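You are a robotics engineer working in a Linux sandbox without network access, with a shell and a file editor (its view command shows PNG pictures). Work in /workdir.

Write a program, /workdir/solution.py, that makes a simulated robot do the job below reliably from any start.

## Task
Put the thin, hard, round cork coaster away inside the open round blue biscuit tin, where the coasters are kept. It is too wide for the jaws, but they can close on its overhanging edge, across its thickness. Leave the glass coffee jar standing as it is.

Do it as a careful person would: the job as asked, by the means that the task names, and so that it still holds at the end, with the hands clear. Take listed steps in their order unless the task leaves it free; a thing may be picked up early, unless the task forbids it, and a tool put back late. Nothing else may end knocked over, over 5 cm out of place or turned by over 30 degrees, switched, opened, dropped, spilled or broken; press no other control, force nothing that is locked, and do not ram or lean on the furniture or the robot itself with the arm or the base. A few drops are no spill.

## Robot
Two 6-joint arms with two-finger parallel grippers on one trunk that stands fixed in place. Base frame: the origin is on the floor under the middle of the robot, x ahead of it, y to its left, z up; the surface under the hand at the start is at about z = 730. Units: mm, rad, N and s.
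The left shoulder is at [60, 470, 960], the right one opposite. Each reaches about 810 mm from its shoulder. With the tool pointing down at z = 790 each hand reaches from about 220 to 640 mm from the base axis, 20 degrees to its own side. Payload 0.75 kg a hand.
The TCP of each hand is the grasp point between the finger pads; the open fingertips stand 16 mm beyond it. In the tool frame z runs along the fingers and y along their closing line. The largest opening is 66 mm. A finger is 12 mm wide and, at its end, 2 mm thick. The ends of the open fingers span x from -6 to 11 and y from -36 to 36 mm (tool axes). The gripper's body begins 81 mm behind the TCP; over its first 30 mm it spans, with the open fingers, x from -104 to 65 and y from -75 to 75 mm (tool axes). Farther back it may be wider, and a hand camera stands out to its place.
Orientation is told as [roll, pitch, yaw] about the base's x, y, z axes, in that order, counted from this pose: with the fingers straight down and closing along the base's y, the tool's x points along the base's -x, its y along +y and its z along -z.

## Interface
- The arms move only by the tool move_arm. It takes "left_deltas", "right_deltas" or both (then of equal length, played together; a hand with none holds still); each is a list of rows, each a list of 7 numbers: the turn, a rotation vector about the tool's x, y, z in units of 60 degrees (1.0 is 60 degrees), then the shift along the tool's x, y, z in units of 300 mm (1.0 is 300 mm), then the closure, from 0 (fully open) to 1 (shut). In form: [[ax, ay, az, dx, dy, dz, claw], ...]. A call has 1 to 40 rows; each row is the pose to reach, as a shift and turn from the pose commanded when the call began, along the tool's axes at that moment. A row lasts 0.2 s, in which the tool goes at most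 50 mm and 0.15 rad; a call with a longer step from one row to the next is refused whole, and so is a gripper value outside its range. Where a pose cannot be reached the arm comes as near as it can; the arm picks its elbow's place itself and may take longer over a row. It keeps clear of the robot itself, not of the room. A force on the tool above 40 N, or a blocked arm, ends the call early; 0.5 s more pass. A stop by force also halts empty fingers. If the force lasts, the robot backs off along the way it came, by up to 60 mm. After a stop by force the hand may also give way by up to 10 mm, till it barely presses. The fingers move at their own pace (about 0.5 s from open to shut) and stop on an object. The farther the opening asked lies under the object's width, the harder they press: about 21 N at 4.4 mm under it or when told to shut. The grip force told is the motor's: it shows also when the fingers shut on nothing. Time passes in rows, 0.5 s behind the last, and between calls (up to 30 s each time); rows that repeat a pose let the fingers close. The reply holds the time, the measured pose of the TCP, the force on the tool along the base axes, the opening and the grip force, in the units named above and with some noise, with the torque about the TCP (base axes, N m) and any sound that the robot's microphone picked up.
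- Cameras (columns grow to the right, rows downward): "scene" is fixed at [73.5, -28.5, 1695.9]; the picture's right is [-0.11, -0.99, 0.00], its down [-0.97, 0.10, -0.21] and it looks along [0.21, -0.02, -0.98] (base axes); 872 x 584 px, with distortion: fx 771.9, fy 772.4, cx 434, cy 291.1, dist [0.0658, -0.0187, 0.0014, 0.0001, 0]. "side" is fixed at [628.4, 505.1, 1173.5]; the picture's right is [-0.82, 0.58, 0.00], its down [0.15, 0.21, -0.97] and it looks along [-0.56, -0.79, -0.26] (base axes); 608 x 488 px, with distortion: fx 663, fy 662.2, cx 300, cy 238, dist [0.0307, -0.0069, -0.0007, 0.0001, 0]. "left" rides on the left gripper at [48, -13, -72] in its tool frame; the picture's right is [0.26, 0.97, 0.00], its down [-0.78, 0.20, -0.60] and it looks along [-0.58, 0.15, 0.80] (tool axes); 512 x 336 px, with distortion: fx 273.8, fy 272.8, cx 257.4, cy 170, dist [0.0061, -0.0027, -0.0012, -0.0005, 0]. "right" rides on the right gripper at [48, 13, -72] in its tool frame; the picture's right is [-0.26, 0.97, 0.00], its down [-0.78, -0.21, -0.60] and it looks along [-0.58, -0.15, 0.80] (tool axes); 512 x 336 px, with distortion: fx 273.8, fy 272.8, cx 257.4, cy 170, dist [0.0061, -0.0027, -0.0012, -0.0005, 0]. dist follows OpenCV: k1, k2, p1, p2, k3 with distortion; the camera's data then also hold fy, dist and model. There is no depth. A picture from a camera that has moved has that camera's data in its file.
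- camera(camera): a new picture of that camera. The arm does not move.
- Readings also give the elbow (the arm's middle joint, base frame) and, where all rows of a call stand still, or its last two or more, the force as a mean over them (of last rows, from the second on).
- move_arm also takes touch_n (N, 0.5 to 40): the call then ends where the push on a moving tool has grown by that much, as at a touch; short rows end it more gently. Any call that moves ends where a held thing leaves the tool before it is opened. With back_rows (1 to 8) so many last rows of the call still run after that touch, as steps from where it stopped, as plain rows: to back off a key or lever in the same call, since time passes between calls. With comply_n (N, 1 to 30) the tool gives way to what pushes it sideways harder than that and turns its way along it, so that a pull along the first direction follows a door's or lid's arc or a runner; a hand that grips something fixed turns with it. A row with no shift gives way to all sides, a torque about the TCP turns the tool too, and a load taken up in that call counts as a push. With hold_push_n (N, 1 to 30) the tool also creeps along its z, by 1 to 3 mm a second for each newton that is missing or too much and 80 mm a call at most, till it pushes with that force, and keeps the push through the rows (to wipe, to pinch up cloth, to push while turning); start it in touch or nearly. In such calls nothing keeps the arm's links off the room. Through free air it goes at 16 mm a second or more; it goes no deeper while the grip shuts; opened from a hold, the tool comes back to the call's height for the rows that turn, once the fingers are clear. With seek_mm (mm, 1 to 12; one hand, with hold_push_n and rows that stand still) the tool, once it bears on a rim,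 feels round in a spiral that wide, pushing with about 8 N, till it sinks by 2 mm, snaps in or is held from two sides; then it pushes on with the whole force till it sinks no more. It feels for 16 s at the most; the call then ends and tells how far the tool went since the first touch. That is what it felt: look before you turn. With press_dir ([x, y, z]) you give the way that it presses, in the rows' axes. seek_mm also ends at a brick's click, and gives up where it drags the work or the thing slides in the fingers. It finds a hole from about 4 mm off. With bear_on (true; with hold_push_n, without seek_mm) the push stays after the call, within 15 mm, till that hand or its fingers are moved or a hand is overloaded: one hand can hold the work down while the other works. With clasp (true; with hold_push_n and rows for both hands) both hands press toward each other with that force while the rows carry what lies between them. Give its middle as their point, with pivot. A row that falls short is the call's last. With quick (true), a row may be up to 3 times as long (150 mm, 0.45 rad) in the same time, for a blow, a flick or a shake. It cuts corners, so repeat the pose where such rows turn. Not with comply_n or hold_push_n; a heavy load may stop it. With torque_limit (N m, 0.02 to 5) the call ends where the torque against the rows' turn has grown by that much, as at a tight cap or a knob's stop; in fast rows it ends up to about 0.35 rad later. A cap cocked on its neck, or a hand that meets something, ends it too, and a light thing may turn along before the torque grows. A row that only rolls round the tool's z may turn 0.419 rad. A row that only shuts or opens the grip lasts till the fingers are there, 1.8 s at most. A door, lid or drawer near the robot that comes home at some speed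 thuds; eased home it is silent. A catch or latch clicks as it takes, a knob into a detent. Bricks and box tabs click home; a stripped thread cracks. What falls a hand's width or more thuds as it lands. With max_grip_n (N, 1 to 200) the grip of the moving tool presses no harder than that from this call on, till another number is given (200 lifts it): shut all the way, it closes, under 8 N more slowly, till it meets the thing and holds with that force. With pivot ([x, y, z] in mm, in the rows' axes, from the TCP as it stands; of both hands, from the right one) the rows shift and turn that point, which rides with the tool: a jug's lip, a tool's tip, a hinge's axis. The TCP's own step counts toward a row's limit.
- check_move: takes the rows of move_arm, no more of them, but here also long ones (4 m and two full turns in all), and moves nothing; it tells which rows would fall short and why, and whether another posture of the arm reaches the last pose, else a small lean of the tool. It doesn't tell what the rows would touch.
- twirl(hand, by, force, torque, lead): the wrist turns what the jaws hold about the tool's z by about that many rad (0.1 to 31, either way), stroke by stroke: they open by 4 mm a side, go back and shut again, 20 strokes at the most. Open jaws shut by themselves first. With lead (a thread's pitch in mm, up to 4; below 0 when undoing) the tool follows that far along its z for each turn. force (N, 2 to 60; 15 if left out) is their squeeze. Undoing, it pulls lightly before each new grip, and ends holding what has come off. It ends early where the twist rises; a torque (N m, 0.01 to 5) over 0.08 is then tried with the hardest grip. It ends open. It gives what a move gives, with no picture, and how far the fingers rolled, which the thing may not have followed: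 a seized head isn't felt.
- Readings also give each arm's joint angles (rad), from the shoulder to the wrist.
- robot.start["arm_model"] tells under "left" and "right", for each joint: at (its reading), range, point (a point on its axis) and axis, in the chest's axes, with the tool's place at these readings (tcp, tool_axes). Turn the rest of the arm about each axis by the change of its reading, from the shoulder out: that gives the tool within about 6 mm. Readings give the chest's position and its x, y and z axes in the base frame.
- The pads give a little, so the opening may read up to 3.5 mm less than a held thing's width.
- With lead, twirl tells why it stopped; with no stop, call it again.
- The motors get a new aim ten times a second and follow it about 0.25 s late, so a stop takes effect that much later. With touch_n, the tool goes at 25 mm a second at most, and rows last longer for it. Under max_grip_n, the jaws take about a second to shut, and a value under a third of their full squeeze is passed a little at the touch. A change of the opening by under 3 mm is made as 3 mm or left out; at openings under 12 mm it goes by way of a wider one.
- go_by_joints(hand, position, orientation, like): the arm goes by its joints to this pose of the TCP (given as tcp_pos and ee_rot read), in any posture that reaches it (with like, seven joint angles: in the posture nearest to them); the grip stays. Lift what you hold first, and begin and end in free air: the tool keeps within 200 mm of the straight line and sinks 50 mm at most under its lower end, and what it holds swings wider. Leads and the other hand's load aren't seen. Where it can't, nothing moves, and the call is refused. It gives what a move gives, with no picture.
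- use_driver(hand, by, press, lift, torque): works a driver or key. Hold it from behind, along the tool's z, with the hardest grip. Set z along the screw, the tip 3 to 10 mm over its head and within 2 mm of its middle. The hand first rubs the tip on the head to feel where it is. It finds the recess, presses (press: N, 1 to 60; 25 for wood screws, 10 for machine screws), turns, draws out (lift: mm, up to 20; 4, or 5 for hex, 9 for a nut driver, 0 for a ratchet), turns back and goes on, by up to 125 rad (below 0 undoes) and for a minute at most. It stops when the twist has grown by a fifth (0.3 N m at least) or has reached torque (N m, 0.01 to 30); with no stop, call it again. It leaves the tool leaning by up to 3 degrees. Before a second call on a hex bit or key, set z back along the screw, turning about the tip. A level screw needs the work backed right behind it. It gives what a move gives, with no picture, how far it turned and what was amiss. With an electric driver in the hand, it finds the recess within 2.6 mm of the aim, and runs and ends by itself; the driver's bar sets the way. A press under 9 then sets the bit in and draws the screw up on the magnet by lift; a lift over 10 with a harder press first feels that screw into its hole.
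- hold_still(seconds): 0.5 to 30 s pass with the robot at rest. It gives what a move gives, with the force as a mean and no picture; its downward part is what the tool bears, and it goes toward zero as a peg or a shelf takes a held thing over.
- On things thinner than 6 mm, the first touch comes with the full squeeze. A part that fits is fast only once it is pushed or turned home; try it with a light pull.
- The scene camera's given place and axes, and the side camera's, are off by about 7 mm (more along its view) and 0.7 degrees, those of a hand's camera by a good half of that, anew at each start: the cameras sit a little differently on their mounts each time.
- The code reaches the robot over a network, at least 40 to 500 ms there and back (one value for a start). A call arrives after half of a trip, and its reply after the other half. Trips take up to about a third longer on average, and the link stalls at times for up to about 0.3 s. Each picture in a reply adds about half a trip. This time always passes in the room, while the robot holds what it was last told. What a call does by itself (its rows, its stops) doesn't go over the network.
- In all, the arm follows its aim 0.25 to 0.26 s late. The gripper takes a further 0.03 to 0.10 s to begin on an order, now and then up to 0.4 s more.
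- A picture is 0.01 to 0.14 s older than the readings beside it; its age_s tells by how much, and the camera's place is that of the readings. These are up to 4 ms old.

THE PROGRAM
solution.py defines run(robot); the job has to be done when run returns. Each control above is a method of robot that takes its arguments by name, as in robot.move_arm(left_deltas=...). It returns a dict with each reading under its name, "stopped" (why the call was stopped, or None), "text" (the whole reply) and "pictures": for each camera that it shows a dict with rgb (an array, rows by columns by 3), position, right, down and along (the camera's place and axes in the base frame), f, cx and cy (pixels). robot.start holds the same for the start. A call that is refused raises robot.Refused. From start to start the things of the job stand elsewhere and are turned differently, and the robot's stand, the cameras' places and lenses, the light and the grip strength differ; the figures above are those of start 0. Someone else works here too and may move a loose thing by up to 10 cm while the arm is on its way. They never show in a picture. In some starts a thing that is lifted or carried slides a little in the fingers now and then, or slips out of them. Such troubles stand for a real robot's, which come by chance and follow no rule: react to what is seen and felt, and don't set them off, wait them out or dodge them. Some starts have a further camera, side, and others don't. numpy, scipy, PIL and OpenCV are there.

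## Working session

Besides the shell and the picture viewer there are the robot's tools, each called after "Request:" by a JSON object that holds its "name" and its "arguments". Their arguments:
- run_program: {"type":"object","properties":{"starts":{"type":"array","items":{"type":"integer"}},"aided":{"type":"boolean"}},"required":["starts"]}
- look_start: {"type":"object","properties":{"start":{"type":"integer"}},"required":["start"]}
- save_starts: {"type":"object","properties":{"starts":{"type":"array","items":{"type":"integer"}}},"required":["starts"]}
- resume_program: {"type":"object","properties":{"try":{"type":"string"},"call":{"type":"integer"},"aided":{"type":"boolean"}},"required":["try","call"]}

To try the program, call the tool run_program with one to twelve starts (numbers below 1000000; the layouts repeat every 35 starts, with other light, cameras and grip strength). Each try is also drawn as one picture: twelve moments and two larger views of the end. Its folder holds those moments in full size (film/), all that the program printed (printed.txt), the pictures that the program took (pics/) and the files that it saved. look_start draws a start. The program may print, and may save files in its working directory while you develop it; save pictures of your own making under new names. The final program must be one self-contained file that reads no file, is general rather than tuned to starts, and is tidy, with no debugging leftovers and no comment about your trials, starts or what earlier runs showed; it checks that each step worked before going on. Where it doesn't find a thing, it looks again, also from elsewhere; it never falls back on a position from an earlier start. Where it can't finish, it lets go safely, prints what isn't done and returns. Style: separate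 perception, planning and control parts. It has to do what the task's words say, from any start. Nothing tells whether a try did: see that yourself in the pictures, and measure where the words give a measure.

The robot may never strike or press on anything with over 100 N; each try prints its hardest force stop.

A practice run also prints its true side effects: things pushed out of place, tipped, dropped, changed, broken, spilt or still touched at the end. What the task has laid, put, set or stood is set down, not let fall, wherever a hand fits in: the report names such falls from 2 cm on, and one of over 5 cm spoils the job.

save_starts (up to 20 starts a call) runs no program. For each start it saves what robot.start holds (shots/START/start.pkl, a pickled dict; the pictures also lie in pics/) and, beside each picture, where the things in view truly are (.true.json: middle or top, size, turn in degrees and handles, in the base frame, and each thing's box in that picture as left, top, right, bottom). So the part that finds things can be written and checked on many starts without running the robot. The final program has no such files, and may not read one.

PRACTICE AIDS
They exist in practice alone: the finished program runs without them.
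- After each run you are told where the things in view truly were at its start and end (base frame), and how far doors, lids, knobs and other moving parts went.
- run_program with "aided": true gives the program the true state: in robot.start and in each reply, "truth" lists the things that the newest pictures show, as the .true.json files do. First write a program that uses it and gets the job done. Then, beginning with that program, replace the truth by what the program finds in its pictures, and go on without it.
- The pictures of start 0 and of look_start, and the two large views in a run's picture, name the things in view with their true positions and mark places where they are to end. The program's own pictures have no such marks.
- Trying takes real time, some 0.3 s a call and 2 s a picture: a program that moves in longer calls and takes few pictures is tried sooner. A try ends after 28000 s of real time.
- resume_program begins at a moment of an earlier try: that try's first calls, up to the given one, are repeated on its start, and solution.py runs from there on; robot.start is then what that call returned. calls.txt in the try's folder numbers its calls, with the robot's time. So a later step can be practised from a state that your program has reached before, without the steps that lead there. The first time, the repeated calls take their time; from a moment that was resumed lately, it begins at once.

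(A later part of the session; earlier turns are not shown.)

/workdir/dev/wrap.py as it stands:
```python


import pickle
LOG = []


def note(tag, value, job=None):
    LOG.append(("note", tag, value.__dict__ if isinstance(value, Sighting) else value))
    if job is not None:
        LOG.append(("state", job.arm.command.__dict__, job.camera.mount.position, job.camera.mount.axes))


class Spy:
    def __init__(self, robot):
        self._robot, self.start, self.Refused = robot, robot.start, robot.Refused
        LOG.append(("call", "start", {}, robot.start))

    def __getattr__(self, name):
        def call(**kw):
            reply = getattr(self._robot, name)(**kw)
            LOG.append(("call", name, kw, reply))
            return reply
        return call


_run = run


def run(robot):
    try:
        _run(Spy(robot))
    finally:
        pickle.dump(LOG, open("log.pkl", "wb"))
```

View /workdir/viz/a.png

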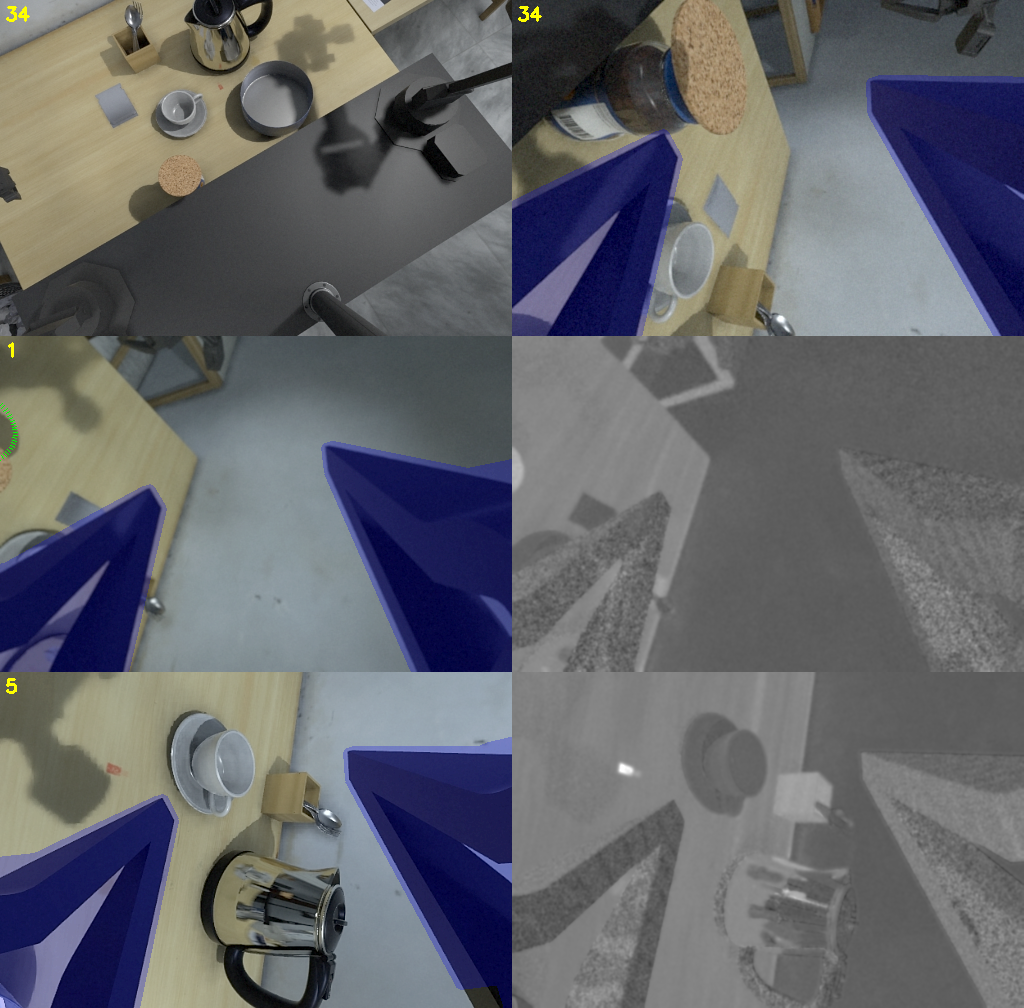

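```bash
cd /workdir && cat build.sh && cat src/a_head.py && cat src/b_percep.py
```

```text
#!/bin/bash
cd /workdir
cat src/a_head.py src/b_percep.py src/c_plan.py src/d_control.py > solution.py
[ "$1" = final ] || cat dev/wrap.py >> solution.py
python -c "import solution"
"""Put the cork coaster, which lies on the coffee jar, away in the biscuit tin.

The right hand pinches the coaster's overhanging edge, carries it to the tin, stands it on the
tin's floor and lets it slide down the lower finger until it lies flat.  The scene camera finds
things roughly.  The hand camera, calibrated on the fingers, measures them relative to the hand.
Lengths are in mm and angles in rad.
"""
from dataclasses import dataclass, field, replace

import cv2
import numpy as np
from scipy.ndimage import map_coordinates, uniform_filter1d
from scipy.spatial.transform import Rotation

UP = np.array([0.0, 0.0, 1.0])
NO_TURN = np.zeros(3)


@dataclass(frozen=True)
class Cylinder:
    """A round thing's size, and the colour step by which its outline shows."""
    radius: float
    height: float
    colour: tuple  # weights on log R, G, B: higher on the thing than round it
    step: float


COASTER = Cylinder(50.0, 6.0, (1, -1, 0), 0.12)
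LID = Cylinder(33.0, 26.0, (-1, 0, 1), 0.35)
TIN = Cylinder(98.0, 85.0, (0, -1, 1), 0.2)
TABLE_Z = 730.0
TIN_FLOOR = 4.0

JAW_OPEN = 66.0
TIP_X, TIP_Z = 3.0, 16.0  # the middle of a fingertip in the tool frame
FINGERS_DOWN = np.diag([-1.0, 1.0, -1.0])  # the tool's axes at zero roll, pitch and yaw
JAWS_LEVEL = np.array([[0.0, 1.0, 0.0], [0.0, 0.0, 1.0], [1.0, 0.0, 0.0]]).T  # fingers ahead, tool y up
SHOULDERS = {"left": np.array([60.0, 470.0, 0.0]), "right": np.array([60.0, -470.0, 0.0])}


@dataclass(frozen=True)
class Pose:
    """The TCP's place, the tool's axes as columns, and the opening of the jaws."""
    position: np.ndarray
    axes: np.ndarray
    opening: float

    @classmethod
    def read(cls, reading, side):
        axes = Rotation.from_euler("xyz", reading[f"{side}_ee_rot"]).as_matrix() @ FINGERS_DOWN
        return cls(np.array(reading[f"{side}_tcp_pos"], float), axes, reading[f"{side}_width"])

    def shifted(self, shift):
        return replace(self, position=self.position + shift)


def unit(v):
    return v / np.linalg.norm(v, axis=-1, keepdims=True)


def turn(rotvec):
    return Rotation.from_rotvec(rotvec).as_matrix()


def turn_between(axes, other):
    """The rotation vector, along the first axes, that takes them to the other axes."""
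    return Rotation.from_matrix(axes.T @ other).as_rotvec()


def lattice(*axes):
    return np.stack(np.meshgrid(*axes, indexing="ij"), -1).reshape(-1, len(axes))


def span(half, step):
    return step * np.arange(-round(half / step), round(half / step) + 1)


# ---------------------------------------------------------------------------------- perception

EDGE_NOISE = 1.2  # px; generous, because neighbouring edge points err together

# A finger as (x, distance from its gripping face at the tip, z) in the tool frame.
FINGER_EDGES = np.array([[[13.53, 13.1, -10], [8.04, 2.26, 16]],
                         [[8.04, 0, 16], [-1.68, 0, 16]],
                         [[-1.68, 0, 16], [-10.97, 2.58, -10]]])
FINGER_BODY = np.array([[8, 2.5, 16], [8, 0, 16], [-2, 0, 16], [14, 13, -10], [18, 20, -28], [18, 4.5, -28],
                        [-24, 6, -45], [-24, 26, -45]])
FINGER_KNUCKLE = np.array([[x, y, z] for x, z in ((19, -28), (26, -38), (27, -50), (18, -68), (-24, -62))
                           for y in (1.6 - 0.1 * z, 27)])


@dataclass
class View:
    """A picture with its camera's pose; a hand camera turns about its pivot, the TCP."""
    picture: dict
    position: np.ndarray
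    axes: np.ndarray  # rows: right, down, along
    pivot: np.ndarray
    hidden: np.ndarray  # pixels in which something stands in the way

    @classmethod
    def of(cls, picture):
        position = np.array(picture["position"], float)
        axes = np.array([picture["right"], picture["down"], picture["along"]], float)
        return cls(picture, position, axes, position, np.zeros(picture["rgb"].shape[:2], np.uint8))

    def placed(self, pivot, rotation):
        """The view after a rigid motion that takes the pivot to a new place."""
        position = pivot + rotation @ (self.position - self.pivot)
        return replace(self, position=position, axes=self.axes @ rotation.T, pivot=pivot)

    def turned(self, rotvec):
        return self.placed(self.pivot, turn(rotvec))

    def project(self, points):
        p = self.picture
        c = (points - self.position) @ self.axes.T
        depth = np.maximum(c[..., 2], 1.0)
        x, y = c[..., 0] / depth, c[..., 1] / depth
        k1, k2, p1, p2, k3 = p.get("dist", (0,) * 5)
        r2 = np.minimum(x * x + y * y, 2.0)
        radial = 1 + r2 * (k1 + r2 * (k2 + r2 * k3))
        u = x * radial + 2 * p1 * x * y + p2 * (r2 + 2 * x * x)
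        v = y * radial + 2 * p2 * x * y + p1 * (r2 + 2 * y * y)
        return np.stack([p["f"] * u + p["cx"], p.get("fy", p["f"]) * v + p["cy"]], -1)

    def shows(self, pixels, border=3):
        rows, columns = self.hidden.shape
        u, v = pixels[..., 0], pixels[..., 1]
        inside = (u >= border) & (u < columns - border) & (v >= border) & (v < rows - border)
        return inside & (self.hidden[np.clip(v, 0, rows - 1).astype(int), np.clip(u, 0, columns - 1).astype(int)] == 0)

    def behind(self, points, margin):
        """The same view with the convex body round these points counted as standing in the way."""
        hull = cv2.convexHull(np.clip(self.project(points), -5000, 5000).round().astype(np.int32))
        hidden = self.hidden.copy()
        cv2.fillConvexPoly(hidden, hull, 1)
        cv2.polylines(hidden, [hull], True, 1, 2 * margin + 1)
        return replace(self, hidden=hidden)

    def channel(self, weights, blur=1.0):
        """A mix of the logarithms of R, G and B; weights that add up to 0 cancel shadows."""
        rgb = cv2.GaussianBlur(self.picture["rgb"].astype(np.float32), (0, 0), blur)
        return np.log(rgb + 10) @ np.array(weights, np.float32)


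@dataclass(frozen=True)
class Sighting:
    """Where an upright cylinder is and how far the hand is turned from its reading, with their covariance."""
    centre: np.ndarray
    hand_error: np.ndarray = field(default_factory=lambda: NO_TURN)
    covariance: np.ndarray = field(default_factory=lambda: np.zeros((6, 6)))
    support: float = 0.0  # share of the visible outline that lies on an edge
    visible: float = 0.0  # share of the outline that is in view

    def loosened(self, centre_slack, error_slack):
        slack = np.r_[np.broadcast_to(centre_slack, 3), np.broadcast_to(error_slack, 3)]
        return replace(self, covariance=self.covariance + np.diag(slack ** 2))


def sample(image, pixels, order=1):
    return map_coordinates(image, [pixels[..., 1], pixels[..., 0]], order=order, mode="nearest")


def edge_normals(view, points, tangents):
    pixels = view.project(points)
    along = unit(view.project(points + 0.1 * tangents) - pixels + 1e-12)
    return pixels, np.stack([along[..., 1], -along[..., 0]], -1)


def contrast(view, image, pixels, normals, margin, step):
    """How well outlines part high values inside from low ones outside, from -1 to 1."""
    drop = sample(image, pixels - margin * normals, 0) - sample(image, pixels + margin * normals, 0)
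    seen = view.shows(pixels)
    return (np.clip(drop / step, -1, 1) * seen).sum(-1) / np.maximum(seen.sum(-1), 0.6 * seen.shape[-1])


def profiles(image, pixels, normals, offsets):
    """The image's values along the normals, averaged over a few pixels to the sides."""
    lines = pixels[:, None] + offsets[:, None] * normals[:, None]
    across = normals[:, None, ::-1] * [-1, 1]
    return np.mean([sample(image, lines + k * across) for k in (-2, 0, 2)], 0)


def find_edges(view, image, pixels, normals, reach, step):
    """Where the image falls from its inner level along each normal, and whether it does so clearly."""
    offsets = span(reach + 3, 0.5)
    smooth = uniform_filter1d(profiles(image, pixels, normals, offsets), 5, axis=1)
    seen = view.shows(pixels[:, None] + offsets[:, None] * normals[:, None], 0)
    level = np.percentile(smooth[seen[:, 0], 0], 40) if seen[:, 0].any() else 0
    smooth = np.maximum(smooth, level - 1.6 * step)
    fall, offsets = (smooth[:, :-8] - smooth[:, 8:]) * (seen[:, :-8] & seen[:, 8:]), offsets[4:-4]
    best = (np.tanh(fall / (1.5 * step)) * (1 - 0.25 * (offsets / (reach + 1)) ** 2)).argmax(1)
    edges = pixels + offsets[best, None] * normals
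    for _ in range(2):
        edges = edges + halfway(view, edges, normals)[:, None] * normals
    return edges, (fall[np.arange(len(best)), best] > 0.45 * step) & view.shows(edges) & view.shows(pixels)


def halfway(view, pixels, normals):
    """How far along the normals the colour is halfway between that on either side."""
    rgb = np.moveaxis(view.picture["rgb"], 2, 0).astype(np.float32)
    colours = np.stack([profiles(plane, pixels, normals, span(4, 0.5)) for plane in rgb], -1)
    inner, outer = colours[:, :3].mean(1, keepdims=True), colours[:, -3:].mean(1, keepdims=True)
    share = ((colours[:, 3:-3] - (inner + outer) / 2) * (inner - outer)).sum(-1) / (((inner - outer) ** 2).sum(-1) + 100)
    return 0.5 * np.clip(share, -0.5, 0.5).sum(1)


def adjust(misses, state, mean, covariance, outlier):
    """The shift and turn that make the misses small, weighed against a prior, and their covariance."""
    prior = np.linalg.inv(covariance)
    nudges = np.array([1e-2] * 3 + [1e-4] * 3)
    for _ in range(5):
        values = misses(state)
        slopes = np.stack([misses(state + nudge) - values for nudge in np.diag(nudges)]) / nudges[:, None]
        weighted = slopes / (1 + (values / outlier) ** 2) / EDGE_NOISE ** 2
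        covariance = np.linalg.inv(prior + weighted @ slopes.T)
        state = state - covariance @ (prior @ (state - mean) + weighted @ values)
    return state, covariance


def rim_directions(count):
    angles = 2 * np.pi * np.arange(count) / count
    return np.stack([np.cos(angles), np.sin(angles), np.zeros(count)], -1)


def cylinder_points(shape, centre):
    ring = centre + shape.radius * rim_directions(96)
    return np.vstack([ring + UP * shape.height / 2, ring - UP * shape.height / 2])


def outline(view, shape, centre, count):
    """Points, relative to the centre, and tangents along an upright cylinder's outline in the view."""
    points = cylinder_points(shape, 0)
    hull = cv2.convexHull(view.project(centre + points).astype(np.float32), returnPoints=False)[:, 0]
    corners = points[np.r_[hull, hull[0]]]
    steps = np.linalg.norm(np.diff(unit(centre + corners - view.position), axis=0), axis=1)
    legs = np.interp((np.arange(count) + 0.5) / count * steps.sum(), np.r_[0, steps.cumsum()], np.arange(len(corners)))
    starts, ends = corners[legs.astype(int)], corners[legs.astype(int) + 1]
    return starts + legs[:, None] % 1 * (ends - starts), unit(ends - starts)


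def search(view, shape, centres, margin):
    """Of the candidate centres, up to three distinct ones at which the cylinder's rims fit best."""
    image = view.channel(shape.colour, blur=max(1.0, margin / 2.5))
    out = rim_directions(32)
    scores = []
    for part in np.array_split(centres, len(centres) // 4000 + 1):
        to_camera = view.position - part
        near_end = np.where(to_camera[:, 2:] >= 0, 1.0, -1.0)
        end = np.where(to_camera @ out.T > shape.radius, -near_end, near_end)
        points = part[:, None] + shape.radius * out + end[..., None] * UP * shape.height / 2
        pixels, normals = edge_normals(view, points, near_end[..., None] * np.cross(out, UP))
        scores.append(contrast(view, image, pixels, normals, margin, shape.step))
    scores, best = np.concatenate(scores), []
    while len(best) < 3 and scores.max() > 0.2:
        best.append(centres[scores.argmax()])
        off_ray = np.cross(centres - view.position, unit(best[-1] - view.position))
        scores[np.linalg.norm(off_ray, axis=1) < 0.4 * shape.radius] = 0
    return best


def fit(view, shape, prior, centre, reaches=(12, 8, 5, 3), count=160):
    """Update a sighting with the edges of this view, beginning at the given centre."""
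    image = view.channel(shape.colour)
    mean, state = np.r_[prior.centre, prior.hand_error], np.r_[centre, prior.hand_error]
    for reach in reaches:
        turned = view.turned(state[3:])
        points, tangents = outline(turned, shape, state[:3], count)
        pixels, normals = edge_normals(turned, state[:3] + points, tangents)
        edges, clear = find_edges(turned, image, pixels, normals, reach, shape.step)

        def misses(x):
            at, outward = edge_normals(view.turned(x[3:]), x[:3] + points[clear], tangents[clear])
            return ((edges[clear] - at) * outward).sum(1)

        state, covariance = adjust(misses, state, mean, prior.covariance, reach / 3)
    seen = turned.shows(pixels).sum()
    support = np.sum(np.abs(misses(state)) < 1.5) / max(seen, 1)
    return Sighting(state[:3], state[3:], covariance, support, seen / count)


def locate(view, shape, prior, centres, margin):
    """The best sighting of the cylinder near the candidate centres, or None."""
    starts = search(view.turned(prior.hand_error), shape, centres, margin)
    sightings = [fit(view, shape, prior, centre) for centre in starts]
    return max(sightings, key=lambda sighting: sighting.support * min(sighting.visible, 0.4), default=None)


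def fingers(points, opening):
    """Points given on one finger, placed on both fingers of the tool."""
    return [(points + [0, opening / 2, 0]) * [1, side, 1] for side in (-1, 1)]


def finger_outline(opening):
    points, tangents = [], []
    for side, edges in zip((-1, 1), fingers(FINGER_EDGES, opening)):
        for (start, end), count in zip(edges, (14, 7, 14)):
            points.append(start + np.linspace(0.12, 0.88, count)[:, None] * (end - start))
            tangents.append(np.tile(-side * unit(end - start), (count, 1)))
    return np.vstack(points), np.vstack(tangents)


def calibrate_mount(nominal, shots):
    """The hand camera's true pose in the tool frame, from the fingers' outlines in (picture, opening) shots."""
    darkness = (-1 / 3,) * 3
    views = [replace(nominal, picture=picture) for picture, _ in shots]
    outlines = [finger_outline(opening) for _, opening in shots]
    images = [view.channel(darkness, 0.8) for view in views]

    def mounted(view, x):
        return replace(view, position=view.position + x[:3], axes=view.axes @ turn(x[3:]).T)

    shifts = lattice(span(12, 1.2), span(12, 1.2), span(20, 2.0)) @ nominal.axes
    scores = 0
    for view, image, (points, tangents) in zip(views, images, outlines):
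        pixels, normals = edge_normals(view, points - shifts[:, None], tangents)
        scores = scores + contrast(view, image, pixels, normals, 3, 0.6)
    state = np.r_[shifts[scores.argmax()], 0, 0, 0]
    slack = np.array([20, 20, 20, 0.01, 0.01, 0.01])
    for reach in (5, 3, 2):
        found = [find_edges(view, image, *edge_normals(mounted(view, state), *lines), reach, 0.5)
                 for view, image, lines in zip(views, images, outlines)]

        def misses(x):
            parts = []
            for view, lines, (edges, clear) in zip(views, outlines, found):
                pixels, normals = edge_normals(mounted(view, x), *lines)
                parts.append(((edges - pixels) * normals).sum(1)[clear])
            return np.concatenate(parts)

        state, _ = adjust(misses, state, np.zeros(6), np.diag(slack ** 2), reach / 3)
    support = np.sum(np.abs(misses(state)) < 1) / sum(len(points) for points, _ in outlines)
    return mounted(nominal, state), support




class HandCamera:
    """The right hand's camera, whose views are tied to the fingers and not to its given mount."""

    def __init__(self, robot):
        self.robot = robot
        tool = Pose.read(robot.start, "right")
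        view = replace(View.of(robot.start["pictures"]["right"]), pivot=tool.position)
        self.nominal = self.mount = view.placed(np.zeros(3), tool.axes.T)
        self.shots = [(view.picture, tool.opening)]

    def shoot(self):
        return self.robot.camera(camera="right")["pictures"]["right"]

    def calibrate(self, opening):
        """Add a picture of the empty fingers to the calibration; tell how well they fit."""
        self.shots.append((self.shoot(), opening))
        self.mount, support = calibrate_mount(self.nominal, self.shots)
        return support

    def look(self, opening):
        """A new view in the base frame, as the arm's readings place the hand."""
        picture = self.shoot()
        view = replace(self.mount, picture=picture)
        for part in fingers(FINGER_BODY, opening) + fingers(FINGER_KNUCKLE, opening):
            view = view.behind(part, 3)
        given = View.of(picture)
        tool_axes = Rotation.from_matrix(given.axes.T @ self.nominal.axes).as_matrix()
        return view.placed(given.position - tool_axes @ self.nominal.position, tool_axes)


def survey(robot, shape, heights):
    """Where the scene camera sees the cylinder, or None."""
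    view = View.of(robot.camera(camera="scene")["pictures"]["scene"])
    centres = lattice(np.arange(100, 700, 8.0), np.arange(-700, 450, 8.0), heights)
    sighting = locate(view, shape, Sighting(centres.mean(0)).loosened(1000, 1e-4), centres, 5)
    return sighting.centre if sighting and sighting.support > 0.5 else None


def sight_coaster(view, prior, spread):
    """The coaster, lying level within the spread of where it is expected, or None."""
    centres = prior.centre + lattice(span(spread, 4), span(spread, 4), span(0.7 * spread, 5))
    sighting = locate(view, COASTER, prior, centres, 6)
    return sighting if sighting and sighting.support > 0.6 and sighting.visible > 0.3 else None


def track_coaster(view, last):
    """The coaster after a short step of the hand, or None if it isn't near its last place."""
    sighting = fit(view, COASTER, last.loosened(1.0, 0.006), last.centre, reaches=(18, 10, 6, 3))
    return sighting if sighting.support > 0.6 else None


def sight_lid(view, coaster):
    """The centre of the lid under a sighted coaster, or None."""
    clear = view.turned(coaster.hand_error).behind(cylinder_points(COASTER, coaster.centre), 3)
    under = coaster.centre - UP * (COASTER.height + LID.height) / 2
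    sighting = locate(clear, LID, Sighting(under).loosened([20, 20, 0.2], 1e-4),
                      under + lattice(span(24, 2), span(24, 2), [0]), 4)
    note("lid", sighting)
    return sighting.centre if sighting and sighting.support > 0.6 and sighting.visible > 0.2 else None


def sight_tin(view, prior, spread):
    """The tin, standing within the spread of where it is expected, or None."""
    centres = prior.centre + lattice(span(spread, 4), span(spread, 4), span(8, 8))
    sighting = locate(view, TIN, prior, centres, 7)
    return sighting if sighting and sighting.support > 0.55 and sighting.visible > 0.15 else None


def track_tin(view, last):
    """The tin after a step of the hand, or None if it isn't near its last place."""
    sighting = fit(view, TIN, last.loosened([2.5, 2.5, 0.7], 0.008), last.centre, reaches=(18, 10, 6, 3))
    return sighting if sighting.support > 0.55 and sighting.visible > 0.04 else None
```

```bash
cd /workdir && cat src/c_plan.py && cat src/d_control.py && cat dev/wrap.py
```

```text
# ------------------------------------------------------------------------------------ planning

GRASP_DIP, CARRY_DIP = np.radians(10), np.radians(75)
GRASP_OPENING = 48.0
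TIP_RADIUS = LID.radius + 6  # how near the lower fingertip comes to the coaster's axis
TIP_GAP = 10.0  # and how far it stays under the coaster
VIEW_ASIDE = 22.0
FOOT_OFFSET = 72.0  # from the tin's axis to where the coaster's edge is stood
TIN_Z = TABLE_Z + TIN.height / 2

# Laying down: the coaster's slope and the fingers' dip in degrees, how far the lower fingertip
# reaches past the coaster's upper edge, and the opening.
LAY_DOWN = ((68, 75, 16, 20), (59, 77, 20, 28), (50, 80, 24, 36), (41, 83, 23, 43), (32, 85, 20, 50),
            (23, 87, 15, 55), (14, 88, 10, 60))


def polar(position, side="right"):
    x, y, z = position - SHOULDERS[side]
    return np.array([np.hypot(x, y), np.arctan2(y, x), z])


def arm_plane(position, side="right"):
    """Axes that point outward from the shoulder through the position, to the left, and up."""
    return turn(polar(position, side)[1] * UP)


def jaws(plane, dip):
    """Tool axes with the fingers in the arm's plane, one above the other, dipping below level."""
    return plane @ turn([0, dip, 0]) @ JAWS_LEVEL


def in_plane(position, dip, opening):
    return Pose(position, jaws(arm_plane(position), dip), opening)


def squared(pose):
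    """The nearest pose with the fingers exactly in the arm's plane."""
    ahead, _, up = arm_plane(pose.position).T @ pose.axes[:, 2]
    return in_plane(pose.position, np.arctan2(-up, ahead), pose.opening)


def sweep(start, end, side, pace):
    """Poses from start to end, at most pace apart, that swing round the shoulder as the arm does."""
    first, last = polar(start.position, side), polar(end.position, side)
    local = arm_plane(start.position, side).T @ start.axes
    rotvec = turn_between(local, arm_plane(end.position, side).T @ end.axes)
    length = np.linalg.norm((last - first) * [1, max(first[0], last[0]), 1])
    steps = int(max(length / pace, (np.linalg.norm(rotvec) + abs(last[1] - first[1])) / 0.12)) + 1
    poses = []
    for share in np.arange(1, steps + 1) / steps:
        radius, heading, z = first + share * (last - first)
        plane = turn(heading * UP)
        poses.append(Pose(SHOULDERS[side] + plane @ [radius, 0, z], plane @ local @ turn(share * rotvec), end.opening))
    return poses


def lookout():
    """Where the right hand waits, out of the scene camera's way."""
    return in_plane(np.array([330.0, -560.0, 1060.0]), np.pi / 2, JAW_OPEN)


def parking():
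    """Where the left hand stays."""
    return Pose(np.array([300.0, 430.0, 1050.0]), FINGERS_DOWN, JAW_OPEN)


def with_lower_tip_at(tip, axes, opening):
    return Pose(tip - axes @ [TIP_X, -opening / 2, TIP_Z], axes, opening)


def level_plane(axes):
    """Axes that point the way the fingers head, to the left, and up."""
    return turn(np.arctan2(axes[1, 2], axes[0, 2]) * UP)


def grasp_pose(coaster, axes, back, above=0.0, aside=0.0, opening=GRASP_OPENING):
    """The jaws round the coaster's near edge, or so far back from, above and to the left of that."""
    offset = [-TIP_RADIUS - back, aside, above - TIP_GAP - COASTER.height / 2]
    return with_lower_tip_at(coaster + level_plane(axes) @ offset, axes, opening)


def viewing_pose(coaster, back, above, dip=GRASP_DIP, opening=GRASP_OPENING):
    """Short of the coaster and to its left, from where the hand camera sees all of its outline."""
    beside = coaster + VIEW_ASIDE * arm_plane(coaster)[:, 1]
    return grasp_pose(beside, jaws(arm_plane(beside), dip), back, above, opening=opening)


def lid_clearance(coaster, lid, axes):
    """How much earlier the fingertip has to stop because the lid isn't centred under the coaster."""
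    return max(level_plane(axes)[:, 0] @ (coaster - lid), -3.0)


def foot_point(tin, offset=FOOT_OFFSET):
    return tin + arm_plane(tin) @ [offset, 0, TIN_FLOOR - TIN.height / 2]


def standing_pose(tin, grip, above, offset=FOOT_OFFSET, aside=0.0):
    """The held coaster's lower edge so far above the tin's floor; grip is its centre in the tool frame."""
    tin = tin + aside * arm_plane(tin)[:, 1]
    axes = jaws(arm_plane(tin), CARRY_DIP)
    foot = grip + [0, -COASTER.height / 2, COASTER.radius]
    return Pose(foot_point(tin, offset) + above * UP - axes @ foot, axes, 0.0)


def lay_down_poses(tin):
    """The lower finger backs away and down, and the coaster's upper edge slides down along it."""
    plane, poses = arm_plane(tin), []
    for slope, dip, overlap, opening in LAY_DOWN:
        edge = foot_point(tin) - 2 * COASTER.radius * jaws(plane, np.radians(slope))[:, 2]
        axes = jaws(plane, np.radians(dip))
        poses.append(with_lower_tip_at(edge + overlap * axes[:, 2], axes, opening))
    return poses + [poses[-1].shifted(-14 * plane[:, 0])]


# ------------------------------------------------------------------------------------- control

class Setback(Exception):
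    """A step didn't work."""


class Arm:
    """An arm with soft joints: it commands each goal beyond by what the hand was last seen to miss."""

    def __init__(self, robot, side):
        self.robot, self.side = robot, side
        self.reading = robot.start
        self.command = replace(self.pose, opening=JAW_OPEN)
        self.hand_error = NO_TURN  # how far the hand is turned from its reading
        self.lag = np.zeros(3)
        self.trim = np.zeros(3)

    @property
    def pose(self):
        return Pose.read(self.reading, self.side)

    @property
    def true_pose(self):
        return replace(self.pose, axes=turn(self.hand_error) @ self.pose.axes)

    def allow_for(self, hand_error):
        self.hand_error = hand_error
        self.lag = self.command.position - self.pose.position
        self.trim = turn_between(self.true_pose.axes, self.command.axes)

    def travel(self, goal):
        """A long move.  The wrist passes its straight position only with the fingers exactly in the
        arm's plane, so the command is first set to such a pose outright."""
        self.hand_error, self.lag, self.trim = NO_TURN, np.zeros(3), np.zeros(3)
        here = squared(self.command)
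        self.go(here)
        angles = Rotation.from_matrix(here.axes @ FINGERS_DOWN).as_euler("xyz")
        self.arrive(self.robot.go_by_joints(hand=self.side, position=here.position.tolist(), orientation=angles.tolist(),
                                            like=self.reading[f"{self.side}_joint angles"]), here)
        self.go(squared(goal))

    def arrive(self, reading, command):
        self.reading, self.command = reading, command
        if reading["stopped"]:
            self.command = replace(self.pose, opening=command.opening)
            raise Setback(f"the arm stopped: {reading['stopped']}")

    def go(self, *goals, pace=35.0, **options):
        poses = [self.command]
        for goal in goals:
            aim = Pose(goal.position + self.lag, goal.axes @ turn(self.trim), goal.opening)
            poses += sweep(poses[-1], aim, self.side, pace)
        self.follow(poses[1:] + poses[-1:], **options)

    def grip(self, opening):
        self.follow([replace(self.command, opening=opening)] * 2)

    def follow(self, poses, **options):
        for first in range(0, len(poses), 40):
            part = poses[first:first + 40]
            rows = [self.row(pose) for pose in part]
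            self.arrive(self.robot.move_arm(**{f"{self.side}_deltas": rows}, **options), part[-1])

    def row(self, pose):
        rotvec = turn_between(self.command.axes, pose.axes)
        shift = self.command.axes.T @ (pose.position - self.command.position)
        return [*(rotvec / (np.pi / 3)).tolist(), *(shift / 300).tolist(), float(1 - pose.opening / JAW_OPEN)]


class Job:
    def __init__(self, robot):
        self.robot = robot
        self.arm = Arm(robot, "right")
        self.camera = HandCamera(robot)

    def look(self):
        return self.camera.look(self.arm.pose.opening)

    def run(self):
        Arm(self.robot, "left").go(parking())
        self.arm.go(lookout())
        self.camera.calibrate(JAW_OPEN)
        coaster = survey(self.robot, COASTER, np.arange(735, 950, 42.0))
        tin = survey(self.robot, TIN, [TIN_Z])
        coaster[2] += TIN_Z - tin[2]
        tin[2] = TIN_Z
        self.pick_up(coaster)
        self.put_down(tin)
        self.arm.travel(lookout())

    def aim_at_coaster(self, prior, spread):
        sighting = sight_coaster(self.look(), prior, spread)
        note("coaster", sighting, self)
        if not sighting:
            raise Setback("the hand camera doesn't see the coaster")
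        self.arm.allow_for(sighting.hand_error * [1, 1, 0])
        return sighting

    def reach_round_edge(self, coaster):
        """Step up to the coaster.  All steps go forward, so the joints' friction acts alike in them."""
        arm = self.arm
        goal, early = viewing_pose(coaster.centre, 46, 6), 0.0
        arm.go(goal, pace=10)
        for back, slack in ((None, 0), (20, (6, 14, 5)), (0, (4, 9, 6))):
            if back is not None:
                arm.go(grasp_pose(coaster.centre, arm.true_pose.axes, back + early), pace=10)
            view = self.look()
            coaster = track_coaster(view, coaster)
            note("coaster", coaster, self)
            if not coaster:
                return None
            arm.allow_for(coaster.hand_error)
            tool = arm.true_pose
            if back is not None:
                miss = level_plane(tool.axes).T @ (grasp_pose(coaster.centre, tool.axes, back + early).position - tool.position)
                note("miss", miss, self)
                if np.any(np.abs(miss) > slack):
                    return None
            lid = sight_lid(view, coaster)
            if lid is not None:
                early = lid_clearance(coaster.centre, lid, tool.axes)
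                note("early", early, self)
        return coaster.centre

    def pick_up(self, guess):
        arm = self.arm
        first = viewing_pose(guess, 80, 60, np.radians(15), JAW_OPEN)
        arm.travel(first.shifted(30 * UP))
        arm.go(first)
        self.camera.calibrate(JAW_OPEN)
        sighting = self.aim_at_coaster(Sighting(guess).loosened(30, 0.08), 52)
        for _ in range(3):
            arm.go(viewing_pose(sighting.centre, 72, 26), pace=20)
            sighting = self.aim_at_coaster(sighting.loosened(5, 0.02), 24)
            coaster = self.reach_round_edge(sighting)
            if coaster is not None:
                break
            arm.go(grasp_pose(sighting.centre, arm.true_pose.axes, 60), viewing_pose(sighting.centre, 90, 50), pace=20)
        else:
            raise Setback("the hand doesn't settle at the coaster's edge")
        tool = arm.true_pose
        self.grip = tool.axes.T @ (coaster - tool.position) * [1, 0, 1]
        note("grip", self.grip, self)
        arm.grip(0.0)
        arm.go(replace(arm.true_pose, opening=0.0).shifted(100 * UP), pace=15)
        self.look()

    def look_past_coaster(self):
        view = self.look()
        tool = self.arm.pose
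        disc = cylinder_points(COASTER, JAWS_LEVEL @ self.grip) @ JAWS_LEVEL
        return view.behind(tool.position + disc @ tool.axes.T, 10)

    def lower_into(self, guess):
        arm = self.arm
        arm.go(standing_pose(guess, self.grip, 190, 30, 60), pace=20)
        tin = sight_tin(self.look_past_coaster(), Sighting(guess, arm.hand_error).loosened([60, 60, 6], 0.08), 110)
        note("tin", tin, self)
        if not tin:
            raise Setback("the hand camera doesn't see the tin")
        for above, offset in ((165, 30), (110, 40), (55, 55), (18, FOOT_OFFSET), (2, FOOT_OFFSET)):
            arm.allow_for(tin.hand_error)
            arm.go(standing_pose(tin.centre, self.grip, above, offset), pace=15)
            view = self.look_past_coaster()
            seen = sight_tin(view, tin.loosened(3, 0.015), 24) if above > TIN.height else track_tin(view, tin)
            note("tin", seen, self)
            if not seen or np.linalg.norm(seen.centre - tin.centre) > 20:
                return tin.centre, False
            tin = seen
        arm.allow_for(tin.hand_error)
        return tin.centre, True

    def put_down(self, tin):
        arm = self.arm
        arm.travel(standing_pose(tin, self.grip, 205, 30, 60))
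        for _ in range(4):
            tin, there = self.lower_into(tin)
            if there:
                break
            print("the tin has moved")
            here = arm.true_pose
            arm.go(replace(here, opening=0.0).shifted((1020 - here.position[2]) * UP), pace=20)
        else:
            raise Setback("the tin doesn't stay")
        note("miss", arm_plane(tin).T @ (standing_pose(tin, self.grip, 0).position - arm.pose.position), self)
        poses = lay_down_poses(tin)
        arm.go(*poses, pace=10)
        note("miss", arm_plane(tin).T @ (poses[-1].position - arm.pose.position), self)
        self.look()
        arm.go(poses[-1].shifted(200 * UP))
        self.look()


def run(robot):
    try:
        Job(robot).run()
    except Setback as setback:
        print(setback)


import pickle
LOG = []


def note(tag, value, job=None):
    LOG.append(("note", tag, value.__dict__ if isinstance(value, Sighting) else value))
    if job is not None:
        LOG.append(("state", job.arm.command.__dict__, job.camera.mount.position, job.camera.mount.axes))


class Spy:
    def __init__(self, robot):
        self._robot, self.start, self.Refused = robot, robot.start, robot.Refused
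        LOG.append(("call", "start", {}, robot.start))

    def __getattr__(self, name):
        def call(**kw):
            reply = getattr(self._robot, name)(**kw)
            LOG.append(("call", name, kw, reply))
            return reply
        return call


_run = run


def run(robot):
    try:
        _run(Spy(robot))
    finally:
        pickle.dump(LOG, open("log.pkl", "wb"))
```

```bash
cd /workdir && cat dev/replay.py dev/rep.py dev/pics.py; ls runs | tail -20; cat runs/013_start5/calls.txt; cat runs/013_start5/printed.txt; cat runs/013_start1/calls.txt
```

```text
import sys,pickle,numpy as np,cv2
sys.path.insert(0,'/workdir')
from util import gam,grid
src=''.join(open(f'/workdir/src/{n}.py').read() for n in ('a_head','b_percep','c_plan','d_control'))
exec(src)
def note(*a): pass
class Fake:
    def __init__(s,start): s.start=start; s.next=None
    def camera(s,camera): return s.next
def views(path):
    """yields n, view, reading, truth, notes"""
    L=pickle.load(open(path+'/log.pkl','rb')); r=Fake(L[0][3]); cam=HandCamera(r); n=0; last=r.start; T={}; out={}
    st=[e for e in L if e[0]=='state'][-1]; cam.mount=replace(cam.mount,position=st[2],axes=st[3]); cur=None
    for e in L[1:]:
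        if e[0]=='call':
            n+=1; rep=e[3]
            for t in rep.get('truth') or []: T[t['name']]=t
            if 'right_tcp_pos' in rep: last=rep
            if e[1]=='camera':
                r.next=rep
                v=cam.look(last['right_width']) if e[2]['camera']=='right' else View.of(rep['pictures'][e[2]['camera']])
                cur=out[n]=dict(view=v,reading=last,truth=dict(T),notes=[],cam=e[2]['camera'])
        elif e[0]=='note' and cur: cur['notes'].append(e[1:])
    return out
def show(v,fits=(),tag=''):
    im=gam(v.picture['rgb'][:,:,::-1].copy()); im[v.hidden>0]=im[v.hidden>0]//4*3+np.array([60,0,0],np.uint8)
    for shape,c,e in fits:
        t=v.turned(e); P,Tn=outline(t,shape,c,80); u,n=edge_normals(t,c+P,Tn)
        for a,b in zip(u,n):
            if np.abs(a).max()<2000: cv2.line(im,tuple(a.round().astype(int)),tuple((a+4*b).round().astype(int)),(0,255,0))
    im=cv2.resize(im,(512,336)); cv2.putText(im,str(tag),(5,20),0,0.6,(0,255,255),2); return im
def save(ims,n=3): cv2.imwrite('/workdir/viz/a.png',grid(ims,n))
import sys,pickle,glob,numpy as np
np.set_printoptions(suppress=True,precision=1,linewidth=200)
import os
SKIP=os.environ.get('SKIP','lid').split(',')
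def rep(path):
    L=pickle.load(open(path+'/log.pkl','rb')); T={}; n=0; last=None
    for e in L:
        if e[0]=='call':
            r=e[3]; n+=e[1]!='start'
            for t in r.get('truth') or []: T[t['name']]=t
            if 'right_tcp_pos' in r: last=r
            if r.get('stopped'): print('  STOP',n,r['stopped'])
        elif e[0]=='note':
            if e[1] in SKIP: continue
            tag,v=e[1:3]; o=f"{n:3d} t{last['clock']:5.1f} tcp{np.array(last['right_tcp_pos']).round()} w{last['right_width']:.1f} {tag:8s}"
                name='coaster' if tag.startswith('coa') else 'lid' if tag.startswith('lid') else 'biscuit tin'
                tr=np.array(T[name]['centre']) if name in T else 0
                o+=f" dX{v['centre']-tr} E{np.degrees(v['hand_error'])} s{v['support']:.2f} v{v['visible']:.2f}"
                if name=='biscuit tin' and name in T: o+=f" tin{tr[:2]}"
            else:
                o+=f" {np.round(v,1) if v is not None else v}"
                if 'coaster' in T and tag in('grip','miss'): o+=f"  coaster{T['coaster']['centre']} tilt{T['coaster'].get('tilt')}"
            print(o)
for p in sys.argv[1:]: print('==',p); rep(p)
import sys,pickle,numpy as np,cv2
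from util import gam,grid
path=sys.argv[1]; want=[int(a) for a in sys.argv[2:]]
L=pickle.load(open(path+'/log.pkl','rb')); n=0; ims=[]
for e in L:
    if e[0]=='call':
        n+=e[1]!='start'
        if e[1]=='camera' and (not want or n in want):
            for k,p in e[3]['pictures'].items():
                im=gam(p['rgb'][:,:,::-1].copy()); im=cv2.resize(im,(512,336)); cv2.putText(im,f'{n} {k}',(5,20),0,0.6,(0,255,255),2); ims.append(im)
cv2.imwrite('/workdir/viz/a.png',grid(ims,3 if len(ims)<=9 else 4))
008_start6
009_start0
010_start0
011_start0
011_start12
011_start14
011_start18
011_start34
011_start6
012_start34
013_start1
013_start10
013_start11
013_start13
013_start15
013_start2
013_start4
013_start5
013_start8
013_start9
1 4.1 s move_arm
2 8.2 s move_arm
3 8.4 s camera
4 9.1 s camera
5 9.9 s camera
6 11.3 s move_arm
7 12.3 s go_by_joints
8 17.5 s move_arm
9 18.6 s move_arm
10 18.9 s camera
11 19.6 s camera
the hand camera doesn't see the coaster
1 2.0 s move_arm
2 6.1 s move_arm
3 6.2 s camera
4 6.7 s camera
5 7.3 s camera
6 8.6 s move_arm
7 9.5 s go_by_joints
8 15.6 s move_arm
9 16.8 s move_arm
10 16.9 s camera
11 17.5 s camera
```

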